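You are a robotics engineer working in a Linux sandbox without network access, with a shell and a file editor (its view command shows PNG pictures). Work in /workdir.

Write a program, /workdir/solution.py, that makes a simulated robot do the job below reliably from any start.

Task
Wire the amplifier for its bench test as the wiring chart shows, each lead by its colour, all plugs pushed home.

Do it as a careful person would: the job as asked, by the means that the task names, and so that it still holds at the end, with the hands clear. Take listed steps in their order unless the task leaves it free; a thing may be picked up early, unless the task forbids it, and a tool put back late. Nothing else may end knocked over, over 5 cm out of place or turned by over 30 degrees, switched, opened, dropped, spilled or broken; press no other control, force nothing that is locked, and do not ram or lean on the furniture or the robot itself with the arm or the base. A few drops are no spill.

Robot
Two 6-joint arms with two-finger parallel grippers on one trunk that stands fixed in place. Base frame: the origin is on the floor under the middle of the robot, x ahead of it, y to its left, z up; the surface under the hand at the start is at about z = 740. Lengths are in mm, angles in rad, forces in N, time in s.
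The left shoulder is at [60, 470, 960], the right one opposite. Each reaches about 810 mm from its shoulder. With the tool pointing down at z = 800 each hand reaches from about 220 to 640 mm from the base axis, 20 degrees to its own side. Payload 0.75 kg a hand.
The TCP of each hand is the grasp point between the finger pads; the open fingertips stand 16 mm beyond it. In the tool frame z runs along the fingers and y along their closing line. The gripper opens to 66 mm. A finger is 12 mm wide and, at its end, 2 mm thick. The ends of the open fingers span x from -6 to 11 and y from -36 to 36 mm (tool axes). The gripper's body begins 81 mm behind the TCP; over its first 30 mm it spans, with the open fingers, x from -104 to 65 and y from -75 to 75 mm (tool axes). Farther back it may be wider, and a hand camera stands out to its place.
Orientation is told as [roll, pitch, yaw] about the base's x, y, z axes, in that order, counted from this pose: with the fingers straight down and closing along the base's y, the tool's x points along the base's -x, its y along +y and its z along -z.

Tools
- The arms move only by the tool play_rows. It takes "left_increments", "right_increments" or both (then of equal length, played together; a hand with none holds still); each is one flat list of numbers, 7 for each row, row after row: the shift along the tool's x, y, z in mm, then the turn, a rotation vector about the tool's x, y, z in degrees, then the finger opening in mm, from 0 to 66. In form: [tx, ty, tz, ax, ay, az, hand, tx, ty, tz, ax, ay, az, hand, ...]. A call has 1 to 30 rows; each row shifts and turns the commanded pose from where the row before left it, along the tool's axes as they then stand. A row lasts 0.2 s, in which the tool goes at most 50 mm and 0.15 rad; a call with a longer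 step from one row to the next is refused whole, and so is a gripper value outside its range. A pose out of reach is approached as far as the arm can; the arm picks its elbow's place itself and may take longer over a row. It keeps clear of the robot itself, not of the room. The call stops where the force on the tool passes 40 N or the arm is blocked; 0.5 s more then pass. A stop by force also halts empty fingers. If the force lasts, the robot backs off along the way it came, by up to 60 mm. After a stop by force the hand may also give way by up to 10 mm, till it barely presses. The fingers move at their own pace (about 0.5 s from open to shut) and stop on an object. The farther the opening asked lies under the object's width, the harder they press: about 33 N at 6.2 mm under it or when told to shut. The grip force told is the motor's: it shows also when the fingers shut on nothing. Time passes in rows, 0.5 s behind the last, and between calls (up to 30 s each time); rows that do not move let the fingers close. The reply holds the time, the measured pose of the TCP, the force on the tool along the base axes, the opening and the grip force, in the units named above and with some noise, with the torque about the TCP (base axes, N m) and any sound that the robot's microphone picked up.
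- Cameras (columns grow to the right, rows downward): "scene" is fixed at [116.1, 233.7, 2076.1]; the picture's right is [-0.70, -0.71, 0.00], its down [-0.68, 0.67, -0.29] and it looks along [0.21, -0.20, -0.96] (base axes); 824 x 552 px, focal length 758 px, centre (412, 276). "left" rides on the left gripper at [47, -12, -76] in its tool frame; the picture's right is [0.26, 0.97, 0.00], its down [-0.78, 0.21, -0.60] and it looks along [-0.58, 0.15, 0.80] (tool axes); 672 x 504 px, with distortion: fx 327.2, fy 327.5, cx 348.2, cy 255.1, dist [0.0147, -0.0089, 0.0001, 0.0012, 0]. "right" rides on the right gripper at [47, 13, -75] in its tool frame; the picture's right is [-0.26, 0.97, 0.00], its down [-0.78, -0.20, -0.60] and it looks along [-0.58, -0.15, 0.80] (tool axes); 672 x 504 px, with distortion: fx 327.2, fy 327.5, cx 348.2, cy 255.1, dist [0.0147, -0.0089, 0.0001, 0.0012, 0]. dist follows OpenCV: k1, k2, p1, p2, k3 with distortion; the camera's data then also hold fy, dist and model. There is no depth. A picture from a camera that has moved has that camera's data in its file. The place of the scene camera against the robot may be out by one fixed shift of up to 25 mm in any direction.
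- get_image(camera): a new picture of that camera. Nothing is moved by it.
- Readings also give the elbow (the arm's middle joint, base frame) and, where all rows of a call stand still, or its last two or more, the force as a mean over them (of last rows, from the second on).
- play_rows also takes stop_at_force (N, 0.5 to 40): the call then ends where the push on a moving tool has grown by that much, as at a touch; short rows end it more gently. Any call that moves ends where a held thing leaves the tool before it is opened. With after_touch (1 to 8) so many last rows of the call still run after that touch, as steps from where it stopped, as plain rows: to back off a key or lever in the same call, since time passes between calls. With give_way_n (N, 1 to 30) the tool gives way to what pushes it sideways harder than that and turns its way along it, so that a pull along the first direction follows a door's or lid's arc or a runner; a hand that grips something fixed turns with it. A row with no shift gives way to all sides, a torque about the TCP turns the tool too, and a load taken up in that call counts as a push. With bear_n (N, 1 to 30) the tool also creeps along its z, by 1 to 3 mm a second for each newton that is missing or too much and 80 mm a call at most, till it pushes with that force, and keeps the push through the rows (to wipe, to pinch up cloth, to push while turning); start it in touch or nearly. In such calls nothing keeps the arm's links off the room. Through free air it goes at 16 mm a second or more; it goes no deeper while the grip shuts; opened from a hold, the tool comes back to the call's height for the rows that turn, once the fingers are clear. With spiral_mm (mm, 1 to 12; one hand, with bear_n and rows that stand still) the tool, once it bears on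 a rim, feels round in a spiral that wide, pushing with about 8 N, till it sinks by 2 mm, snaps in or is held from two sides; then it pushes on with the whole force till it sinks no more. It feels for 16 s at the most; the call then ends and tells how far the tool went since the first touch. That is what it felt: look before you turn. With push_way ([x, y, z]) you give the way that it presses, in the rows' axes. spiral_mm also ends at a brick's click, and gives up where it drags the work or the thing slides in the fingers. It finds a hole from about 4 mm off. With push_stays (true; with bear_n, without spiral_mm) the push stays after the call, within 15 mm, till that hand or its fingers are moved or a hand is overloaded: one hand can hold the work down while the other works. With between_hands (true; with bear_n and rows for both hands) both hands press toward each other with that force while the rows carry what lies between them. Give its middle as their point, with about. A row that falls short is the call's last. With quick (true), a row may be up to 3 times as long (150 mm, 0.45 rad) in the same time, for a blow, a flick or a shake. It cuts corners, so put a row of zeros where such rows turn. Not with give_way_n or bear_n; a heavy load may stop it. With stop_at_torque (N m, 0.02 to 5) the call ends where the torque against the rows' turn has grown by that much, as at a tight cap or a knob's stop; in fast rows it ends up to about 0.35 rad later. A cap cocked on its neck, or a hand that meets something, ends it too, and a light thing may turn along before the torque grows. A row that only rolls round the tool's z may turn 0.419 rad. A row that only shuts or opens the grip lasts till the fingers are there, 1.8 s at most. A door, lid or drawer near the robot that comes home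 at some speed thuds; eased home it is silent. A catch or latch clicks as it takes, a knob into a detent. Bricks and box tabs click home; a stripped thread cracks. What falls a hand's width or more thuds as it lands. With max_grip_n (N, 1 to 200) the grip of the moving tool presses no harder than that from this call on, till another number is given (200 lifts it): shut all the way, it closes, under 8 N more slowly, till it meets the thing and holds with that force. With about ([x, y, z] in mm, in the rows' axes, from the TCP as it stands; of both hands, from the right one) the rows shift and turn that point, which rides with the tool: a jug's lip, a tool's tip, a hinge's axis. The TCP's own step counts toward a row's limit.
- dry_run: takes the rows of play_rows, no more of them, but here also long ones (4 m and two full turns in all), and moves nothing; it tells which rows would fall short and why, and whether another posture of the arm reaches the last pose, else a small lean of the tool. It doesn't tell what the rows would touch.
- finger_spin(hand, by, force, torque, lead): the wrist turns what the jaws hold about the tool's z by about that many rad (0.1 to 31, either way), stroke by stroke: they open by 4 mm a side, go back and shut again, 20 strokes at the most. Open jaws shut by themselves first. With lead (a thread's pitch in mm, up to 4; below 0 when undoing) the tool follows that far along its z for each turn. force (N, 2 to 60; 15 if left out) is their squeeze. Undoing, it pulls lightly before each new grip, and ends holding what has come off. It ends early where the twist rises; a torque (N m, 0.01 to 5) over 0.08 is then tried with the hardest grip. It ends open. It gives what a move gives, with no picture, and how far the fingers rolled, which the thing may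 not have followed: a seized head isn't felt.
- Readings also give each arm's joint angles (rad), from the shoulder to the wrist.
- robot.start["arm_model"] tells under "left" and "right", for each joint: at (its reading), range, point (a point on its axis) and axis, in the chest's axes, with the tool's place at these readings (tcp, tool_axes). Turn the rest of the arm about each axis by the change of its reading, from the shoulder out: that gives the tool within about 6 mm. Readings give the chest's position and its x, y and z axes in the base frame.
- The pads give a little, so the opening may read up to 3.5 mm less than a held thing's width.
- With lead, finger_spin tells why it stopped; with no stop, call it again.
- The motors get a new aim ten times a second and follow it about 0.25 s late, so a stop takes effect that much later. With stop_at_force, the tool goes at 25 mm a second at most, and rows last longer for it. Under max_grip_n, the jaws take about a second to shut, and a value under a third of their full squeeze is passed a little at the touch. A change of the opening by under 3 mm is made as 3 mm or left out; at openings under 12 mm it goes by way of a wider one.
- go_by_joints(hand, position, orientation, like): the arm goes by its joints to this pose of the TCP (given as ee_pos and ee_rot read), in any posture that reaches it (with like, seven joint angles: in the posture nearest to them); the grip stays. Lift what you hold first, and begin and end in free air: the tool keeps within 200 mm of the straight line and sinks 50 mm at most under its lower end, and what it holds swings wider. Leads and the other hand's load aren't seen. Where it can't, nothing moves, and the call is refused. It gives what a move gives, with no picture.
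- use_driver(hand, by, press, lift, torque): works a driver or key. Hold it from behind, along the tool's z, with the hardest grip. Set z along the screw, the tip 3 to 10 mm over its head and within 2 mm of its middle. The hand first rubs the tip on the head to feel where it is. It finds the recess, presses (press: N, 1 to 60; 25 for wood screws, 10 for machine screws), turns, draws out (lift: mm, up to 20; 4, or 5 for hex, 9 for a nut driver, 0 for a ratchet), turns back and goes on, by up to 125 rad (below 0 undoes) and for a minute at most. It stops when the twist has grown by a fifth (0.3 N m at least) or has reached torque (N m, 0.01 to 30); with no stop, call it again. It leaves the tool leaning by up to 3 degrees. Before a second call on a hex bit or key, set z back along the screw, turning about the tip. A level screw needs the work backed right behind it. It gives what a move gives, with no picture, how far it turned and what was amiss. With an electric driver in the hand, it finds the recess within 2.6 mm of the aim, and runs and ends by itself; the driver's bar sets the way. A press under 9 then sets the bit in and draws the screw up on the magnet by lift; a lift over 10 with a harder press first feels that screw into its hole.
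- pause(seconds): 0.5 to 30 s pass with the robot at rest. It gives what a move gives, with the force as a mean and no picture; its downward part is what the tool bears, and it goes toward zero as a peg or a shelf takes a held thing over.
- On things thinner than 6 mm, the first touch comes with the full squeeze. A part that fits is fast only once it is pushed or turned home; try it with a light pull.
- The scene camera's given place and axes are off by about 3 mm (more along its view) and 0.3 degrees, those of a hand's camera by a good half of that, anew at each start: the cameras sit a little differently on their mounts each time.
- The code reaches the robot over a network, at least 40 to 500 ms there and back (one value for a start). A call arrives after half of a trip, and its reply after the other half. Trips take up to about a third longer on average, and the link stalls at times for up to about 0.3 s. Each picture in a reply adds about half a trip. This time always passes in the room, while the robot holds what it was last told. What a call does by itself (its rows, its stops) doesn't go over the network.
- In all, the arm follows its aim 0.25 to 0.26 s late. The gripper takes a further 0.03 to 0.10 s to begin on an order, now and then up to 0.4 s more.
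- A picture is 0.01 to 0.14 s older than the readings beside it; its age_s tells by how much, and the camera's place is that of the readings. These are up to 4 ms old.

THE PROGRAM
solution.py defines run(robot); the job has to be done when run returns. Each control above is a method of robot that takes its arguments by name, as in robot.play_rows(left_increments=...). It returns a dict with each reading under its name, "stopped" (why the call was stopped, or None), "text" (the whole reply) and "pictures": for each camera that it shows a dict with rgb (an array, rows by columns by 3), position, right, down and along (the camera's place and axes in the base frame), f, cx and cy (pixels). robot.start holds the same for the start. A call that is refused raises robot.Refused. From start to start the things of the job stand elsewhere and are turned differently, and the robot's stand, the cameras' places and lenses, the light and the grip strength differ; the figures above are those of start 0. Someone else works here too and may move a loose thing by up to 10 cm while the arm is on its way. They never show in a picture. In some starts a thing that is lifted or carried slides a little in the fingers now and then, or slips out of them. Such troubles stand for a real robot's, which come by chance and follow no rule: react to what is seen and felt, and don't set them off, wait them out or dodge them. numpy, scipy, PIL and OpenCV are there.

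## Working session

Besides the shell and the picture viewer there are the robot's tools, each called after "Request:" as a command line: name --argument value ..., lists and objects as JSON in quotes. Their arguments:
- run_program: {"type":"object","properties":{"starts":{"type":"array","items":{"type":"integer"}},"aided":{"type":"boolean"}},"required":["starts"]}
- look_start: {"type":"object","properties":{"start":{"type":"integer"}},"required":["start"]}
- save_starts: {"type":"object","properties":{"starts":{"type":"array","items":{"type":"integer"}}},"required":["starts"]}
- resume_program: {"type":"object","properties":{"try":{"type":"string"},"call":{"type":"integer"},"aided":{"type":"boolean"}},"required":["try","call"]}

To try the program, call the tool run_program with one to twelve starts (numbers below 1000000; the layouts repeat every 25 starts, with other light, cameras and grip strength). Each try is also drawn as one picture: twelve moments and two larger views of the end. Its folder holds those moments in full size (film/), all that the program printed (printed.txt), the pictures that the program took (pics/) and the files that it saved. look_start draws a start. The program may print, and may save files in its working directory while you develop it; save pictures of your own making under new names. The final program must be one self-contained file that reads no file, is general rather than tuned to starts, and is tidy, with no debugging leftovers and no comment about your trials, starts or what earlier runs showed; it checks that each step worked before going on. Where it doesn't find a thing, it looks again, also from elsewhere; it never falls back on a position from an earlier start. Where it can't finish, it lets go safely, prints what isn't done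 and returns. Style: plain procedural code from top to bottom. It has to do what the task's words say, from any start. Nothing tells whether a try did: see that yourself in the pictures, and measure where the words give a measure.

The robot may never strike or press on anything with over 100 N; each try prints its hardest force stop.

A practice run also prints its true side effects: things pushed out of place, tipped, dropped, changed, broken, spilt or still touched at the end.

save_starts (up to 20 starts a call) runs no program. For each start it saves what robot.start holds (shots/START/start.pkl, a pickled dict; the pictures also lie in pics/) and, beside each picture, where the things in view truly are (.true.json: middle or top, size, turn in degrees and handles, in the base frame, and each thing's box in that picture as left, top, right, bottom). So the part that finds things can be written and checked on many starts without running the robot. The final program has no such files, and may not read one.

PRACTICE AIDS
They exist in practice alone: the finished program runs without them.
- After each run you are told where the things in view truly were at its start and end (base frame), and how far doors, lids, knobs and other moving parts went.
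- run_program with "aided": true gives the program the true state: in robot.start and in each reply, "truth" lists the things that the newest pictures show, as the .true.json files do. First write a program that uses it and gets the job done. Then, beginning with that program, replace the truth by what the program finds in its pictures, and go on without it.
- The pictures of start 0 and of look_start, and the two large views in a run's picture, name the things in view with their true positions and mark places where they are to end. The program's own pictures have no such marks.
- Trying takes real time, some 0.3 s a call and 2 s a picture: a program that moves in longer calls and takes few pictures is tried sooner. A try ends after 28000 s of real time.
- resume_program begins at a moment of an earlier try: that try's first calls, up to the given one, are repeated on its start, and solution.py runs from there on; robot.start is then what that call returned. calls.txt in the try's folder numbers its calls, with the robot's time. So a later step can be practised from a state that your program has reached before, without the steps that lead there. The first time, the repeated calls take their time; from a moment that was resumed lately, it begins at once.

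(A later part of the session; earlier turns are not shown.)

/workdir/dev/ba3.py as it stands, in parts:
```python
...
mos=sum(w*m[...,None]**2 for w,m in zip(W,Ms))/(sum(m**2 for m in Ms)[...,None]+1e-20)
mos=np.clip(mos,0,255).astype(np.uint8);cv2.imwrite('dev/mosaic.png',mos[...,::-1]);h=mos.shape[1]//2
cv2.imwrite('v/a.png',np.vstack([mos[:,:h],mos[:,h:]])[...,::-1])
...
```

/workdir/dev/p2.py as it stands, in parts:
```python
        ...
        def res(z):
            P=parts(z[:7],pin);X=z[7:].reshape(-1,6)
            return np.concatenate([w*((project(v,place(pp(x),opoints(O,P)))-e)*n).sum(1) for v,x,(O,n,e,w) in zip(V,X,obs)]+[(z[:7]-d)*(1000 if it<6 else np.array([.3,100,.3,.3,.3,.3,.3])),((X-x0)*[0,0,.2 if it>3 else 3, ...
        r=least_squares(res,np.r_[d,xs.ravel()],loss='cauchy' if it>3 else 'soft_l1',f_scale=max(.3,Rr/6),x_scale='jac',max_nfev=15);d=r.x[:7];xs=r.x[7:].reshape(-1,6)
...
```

View /workdir/v/a.png

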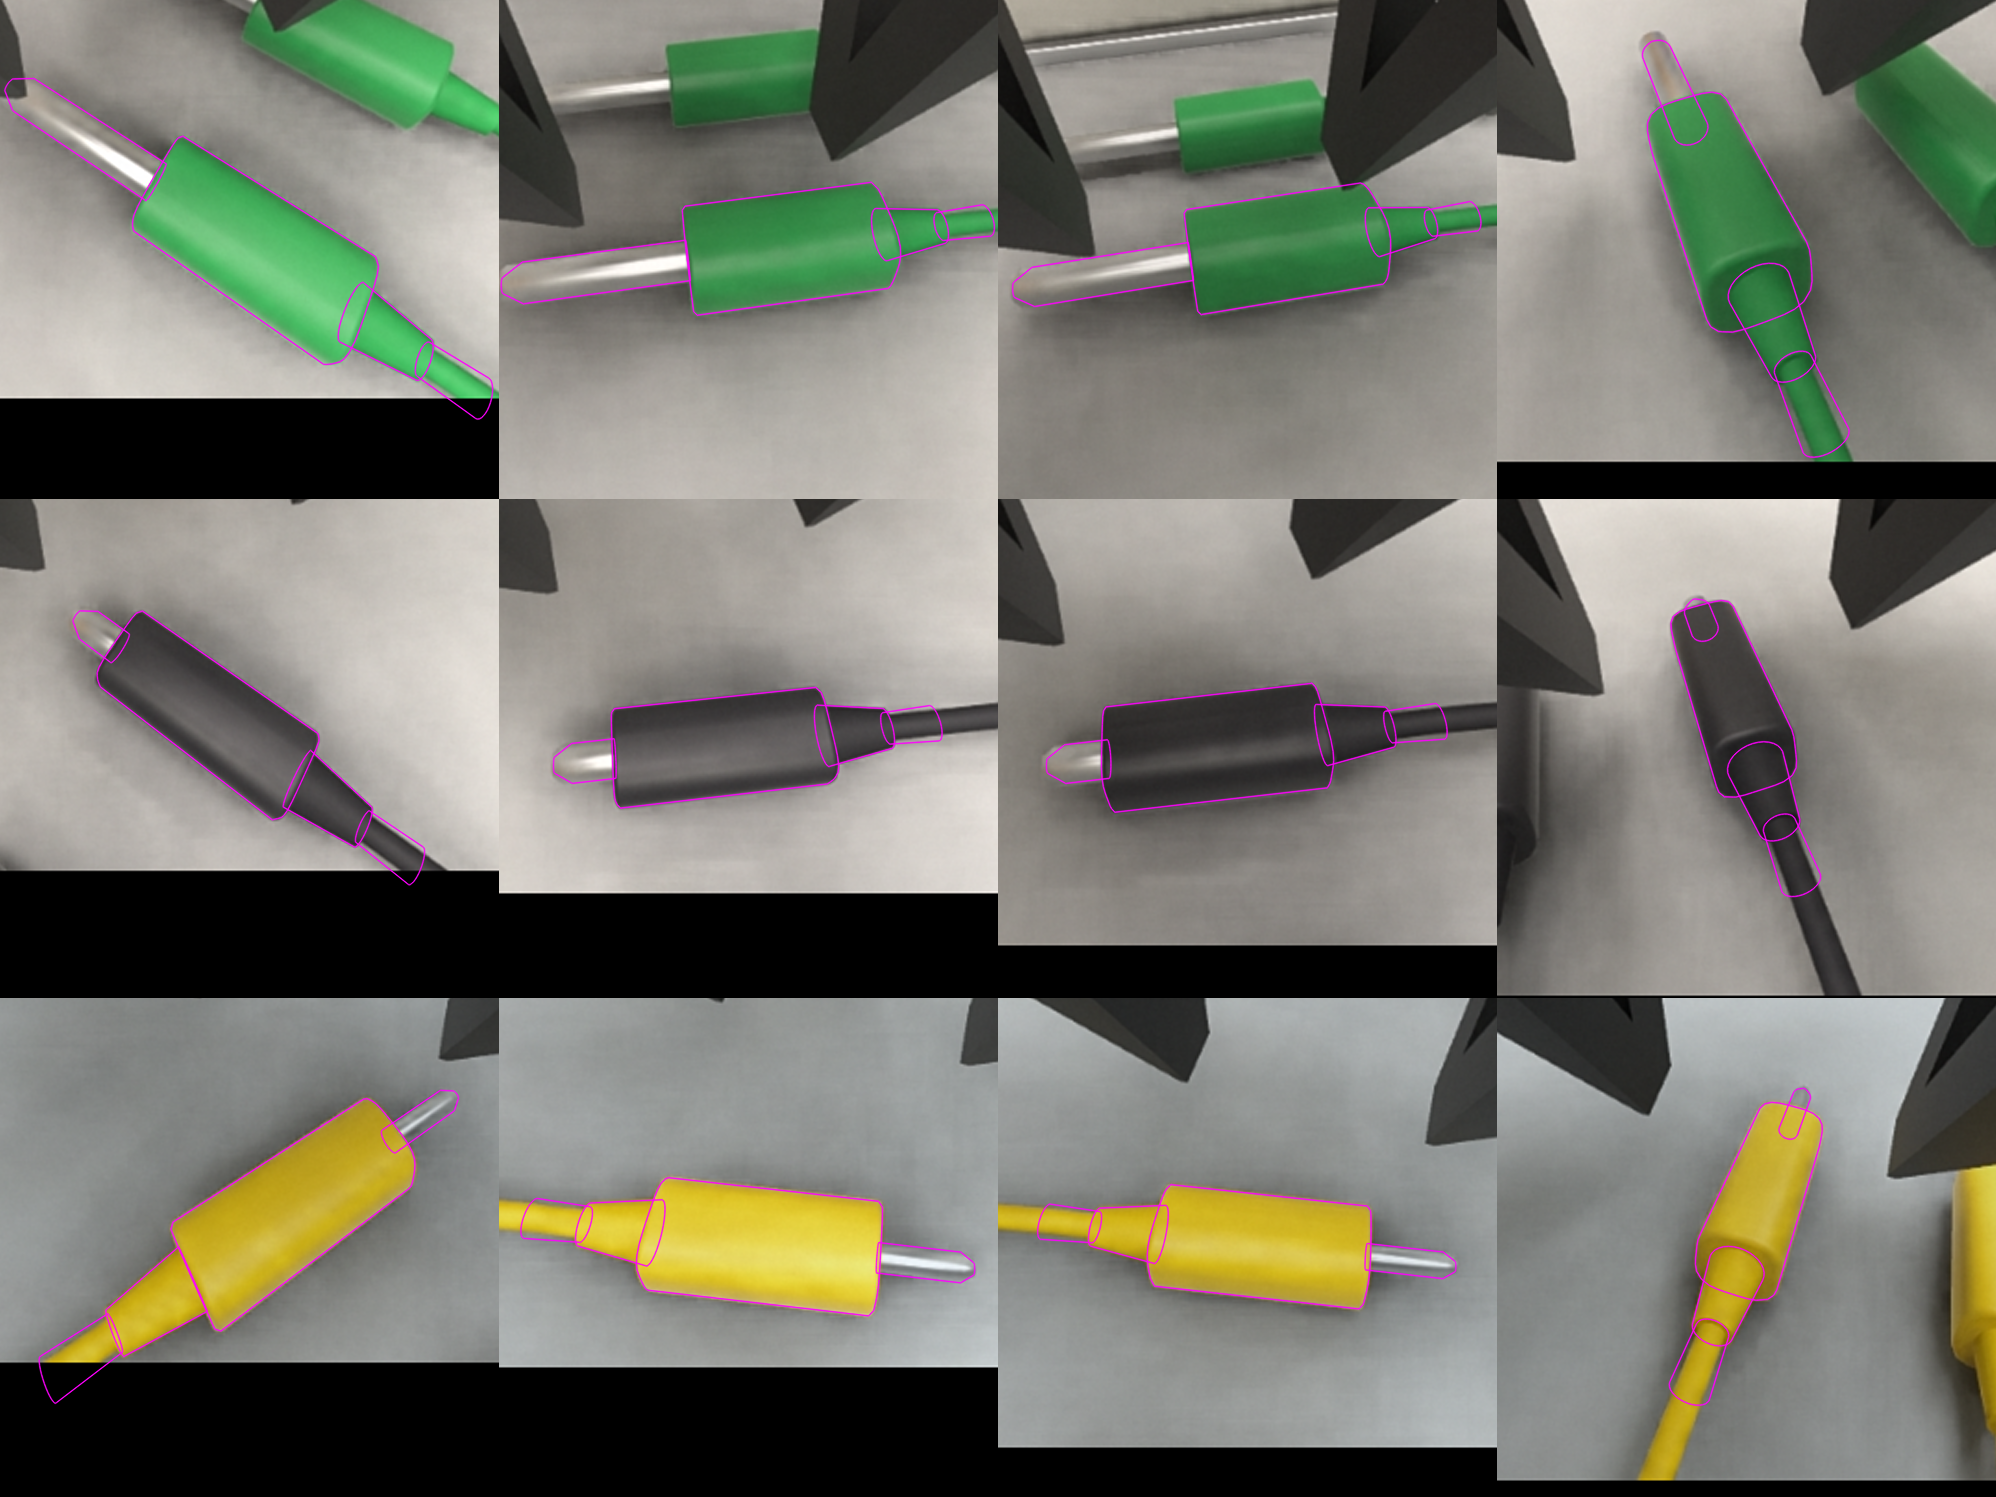

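```bash
cd /workdir; sed -i 's/np.array(\[.3,100,.3,.3,.3,.3,.3\])/np.array([100,.3,.3,.3,.3,.3,.3])/' dev/p2.py; python dev/p2.py; python - <<'EOF'
import json,glob,collections
c=collections.Counter()
for f in glob.glob('/workdir/shots/*/pics/000_scene.true.json'):
    for t in json.load(open(f))['things']:
        if 'plug' in t['name']: c[t['name'],tuple(t['size']),tuple(t['foot_top_z']),t['centre'][2]]+=1
for k in sorted(c):print(k,c[k])
EOF
```

```text
green [32.    7.32  3.68  0.48  4.14  2.7  10.16] 0.0586382861450397
[[ 456.07 -210.65  755.11   93.     -0.23    1.37]
 [ 454.79 -210.21  754.48   93.08   -0.39    2.06]
 [ 453.77 -210.38  754.19   94.25   -1.51    0.38]
 [ 456.7  -212.74  754.02   92.47    2.09   -2.13]]
black [32.    6.27  4.45  0.4   4.21  2.79 10.14] 0.07459509292721336
[[ 346.99 -193.48  752.67   71.44    0.35   -2.52]
 [ 346.02 -192.45  752.89   71.76   -0.47   -0.49]
 [ 346.25 -192.71  751.46   70.86    1.35   -4.  ]
 [ 346.93 -194.45  751.56   71.68    0.51   -2.9 ]]
yellow [32.    6.35  3.54  0.55  4.13  2.73 10.06] 0.04919877898792602
[[339.6  -55.18 750.14 -62.58  -0.18  -2.08]
 [338.51 -55.18 749.86 -62.38   0.26  -2.01]
 [338.83 -55.33 749.7  -62.29   0.29  -2.61]
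 [340.11 -55.2  749.6  -62.28   1.05   1.62]]
('black plug', (13.0, 13.0, 52.0), (740.0, 753.0), 746.0) 49
('black plug', (13.0, 13.0, 52.0), (740.0, 753.0), 747.0) 1
('blue plug', (13.0, 13.0, 56.0), (739.0, 754.0), 747.0) 1
('blue plug', (13.0, 13.0, 56.0), (740.0, 753.0), 746.0) 48
('blue plug', (13.0, 13.0, 56.0), (740.0, 753.0), 747.0) 1
('green plug', (15.0, 15.0, 72.0), (740.0, 755.0), 747.0) 50
('red plug', (13.0, 13.0, 56.0), (740.0, 753.0), 746.0) 49
('red plug', (13.0, 13.0, 56.0), (740.0, 753.0), 747.0) 1
('yellow plug', (13.0, 13.0, 56.0), (740.0, 753.0), 746.0) 50
```

```bash
cd /workdir; cat > dev/f1.py <<'EOF'
import cv2,numpy as np
from scipy.optimize import minimize
mos=cv2.imread('dev/mosaic.png');g=cv2.cvtColor(mos,cv2.COLOR_BGR2GRAY).astype(np.float32)
WID={c:w for cs,w in (('ABCDHNRU',.722),('EPSY',.667),('FLT',.611),('GO',.778),('I ',.278),('M',.833),('123',.556)) for c in cs}
def glyph(c,th=14):
    im=np.zeros((160,160),np.uint8);cv2.putText(im,c,(20,130),cv2.FONT_HERSHEY_SIMPLEX,3.4,255,th,cv2.LINE_AA);x,y,w,h=cv2.boundingRect(im);return im[y:y+h,x:x+w]
def word(t,th=14):
    out=[]
    for c in t:
        w=round(WID[c]*100);m={'A':2,'T':2,'Y':2}.get(c,4 if c in 'CGOS23' else 6);cell=np.zeros((69,w),np.uint8)
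        if c!=' ': cell[:,m:w-min(m,6 if c in 'HIMNU' else 3)]=cv2.resize(glyph(c,th),(w-m-min(m,6 if c in 'HIMNU' else 3),69),interpolation=cv2.INTER_AREA)
        out.append(cell)
    return np.hstack(out).astype(np.float32)/255
W=[('SIGNAL TESTER',-331.8,84,16,1),('A',-381.4,58.5,13,1),('B',-331.8,58.5,13,1),('REF',-282.3,58.5,13,1),('AMPLIFIER',-64.5,95,22,-1)]+[(t,u,58.5,13,-1) for t,u in zip('CH1 CH2 CH3 REF TRIG DC'.split(),[-193.1,-141.6,-90.1,-38.6,13,64.5])]
for n,u in (('TRIGGER',163.8),('BATTERY',268.1)): W+=[(n,u,85,11,1),('UNIT',u,73,11,1),('OUT',u,58.5,13,1)]
show=np.zeros_like(g)
for t,u,v,em,sg in W:
    b=word(t,11);h,w=b.shape
    def ren(x):
        sx,sy=x[2]*4/w,x[3]*4/h;M=np.array([[sx,0,(x[0]+440)*4-sx*(w-1)/2],[0,sy,(125-x[1])*4-sy*(h-1)/2]]);return cv2.warpAffine(cv2.GaussianBlur(b,(0,0),2),M,g.shape[::-1])
    c=int((u+440)*4);r=int((125-v)*4);hw=int(w*em/100*2)+14;hh=int(em*1.4)+7
    def f(x): return -sg*np.corrcoef(ren(x)[r-hh:r+hh,c-hw:c+hw].ravel(),g[r-hh:r+hh,c-hw:c+hw].ravel())[0,1]
    x0=min((np.array([u,v+dv,w*e/100,e*.69]) for dv in (-1,0,1) for e in em*np.array([.9,.94,.97,1,1.03,1.06,1.1])),key=f)
    s=minimize(f,x0,method='Nelder-Mead',options=dict(initial_simplex=np.vstack([x0,x0+np.eye(4)*.4]),xatol=.01))
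    print(t,'du %.2f'%(s.x[0]-u),np.round(s.x,2),'em',round(s.x[2]/w*100,2),round(s.x[3]/.69,2),round(-s.fun,3));show+=ren(s.x)
o=np.vstack([g,show*255]);cv2.imwrite('v/a.png',np.vstack([o[60:380,:1600],o[580:900,:1600],o[60:380,1600:],o[580:900,1600:]]))
for u in (-381.4,-331.8,-282.3,-193.1,-141.6,-90.1,-38.6,13,64.5,163.8,268.1):
    c=(u+440)*4;p=g[300:370,int(c)-30:int(c)+31];d=np.median(p)-p;d=np.clip(d-d.max()*.4,0,None);n,l=cv2.connectedComponents((d>0).astype(np.uint8));d*=l==l[33,30];m=cv2.moments(d)
    print(u,(int(c)-30+m['m10']/m['m00'])/4-440,125-(300+m['m01']/m['m00'])/4,2*np.sqrt((d>d.max()*.17).sum()/np.pi)/4)
EOF
python dev/f1.py
```

```text
SIGNAL TESTER du -0.16 [-331.96   82.84  131.96   11.71] em 16.47 16.97 0.932
A du -0.17 [-381.57   58.88    9.13    9.67] em 12.68 14.02 0.972
B du -0.36 [-332.16   58.87    8.56    8.75] em 11.88 12.67 0.979
REF du 0.01 [-282.29   58.67   25.35    8.74] em 12.68 12.67 0.939
AMPLIFIER du 0.21 [-64.29  95.26 121.05  15.92] em 22.46 23.08 0.895
CH1 du -0.49 [-193.59   58.86   23.11    9.13] em 11.55 13.23 0.872
CH2 du -0.34 [-141.94   58.87   24.36    8.75] em 12.18 12.68 0.966
CH3 du -0.26 [-90.36  58.68  24.53   8.67] em 12.27 12.57 0.916
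REF du -0.00 [-38.6   58.64  25.48   8.74] em 12.74 12.67 0.909
TRIG du -0.08 [12.92 58.51 29.01  8.94] em 12.14 12.96 0.949
DC du -0.25 [64.25 58.55 17.46  8.64] em 12.13 12.52 0.974
TRIGGER du -0.19 [163.61  84.88  49.73   7.75] em 10.91 11.24 0.949
UNIT du -0.15 [163.65  73.    25.66   7.97] em 11.01 11.55 0.969
OUT du -0.23 [163.57  58.36  26.07   8.77] em 12.36 12.71 0.976
BATTERY du -0.06 [268.04  84.81  51.28   7.9 ] em 10.87 11.45 0.934
UNIT du -0.04 [268.06  72.73  26.17   8.02] em 11.23 11.62 0.967
OUT du -0.15 [267.95  58.08  26.23   9.09] em 12.43 13.17 0.968
-381.4 -381.43268870343167 41.921651301141026 3.5570799788317498
-331.8 -331.81864618560746 41.85388798931871 3.721085869607808
-282.3 -282.26788228206937 41.914443254565285 3.7530271067010346
-193.1 -193.09146614558622 41.76244739306854 4.557380834809874
-141.6 -141.6198108439824 41.73958558948813 4.609466878367608
-90.1 -90.05085446117295 41.623307853602 4.478115991081385
-38.6 -38.58315324317152 41.605021162737714 4.39742260712628
13 12.982408404659168 41.54614299507077 7.296391468680871
64.5 64.49809058184428 41.40567304880868 6.500433630989414
163.8 163.76335686849245 41.24942304657138 6.729010425734546
268.1 268.18020989369677 40.99452773718062 4.7956114601559285[ WARN:0@4.537] global loadsave.cpp:1063 imwrite_ Unsupported depth image for selected encoder is fallbacked to CV_8U.
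```

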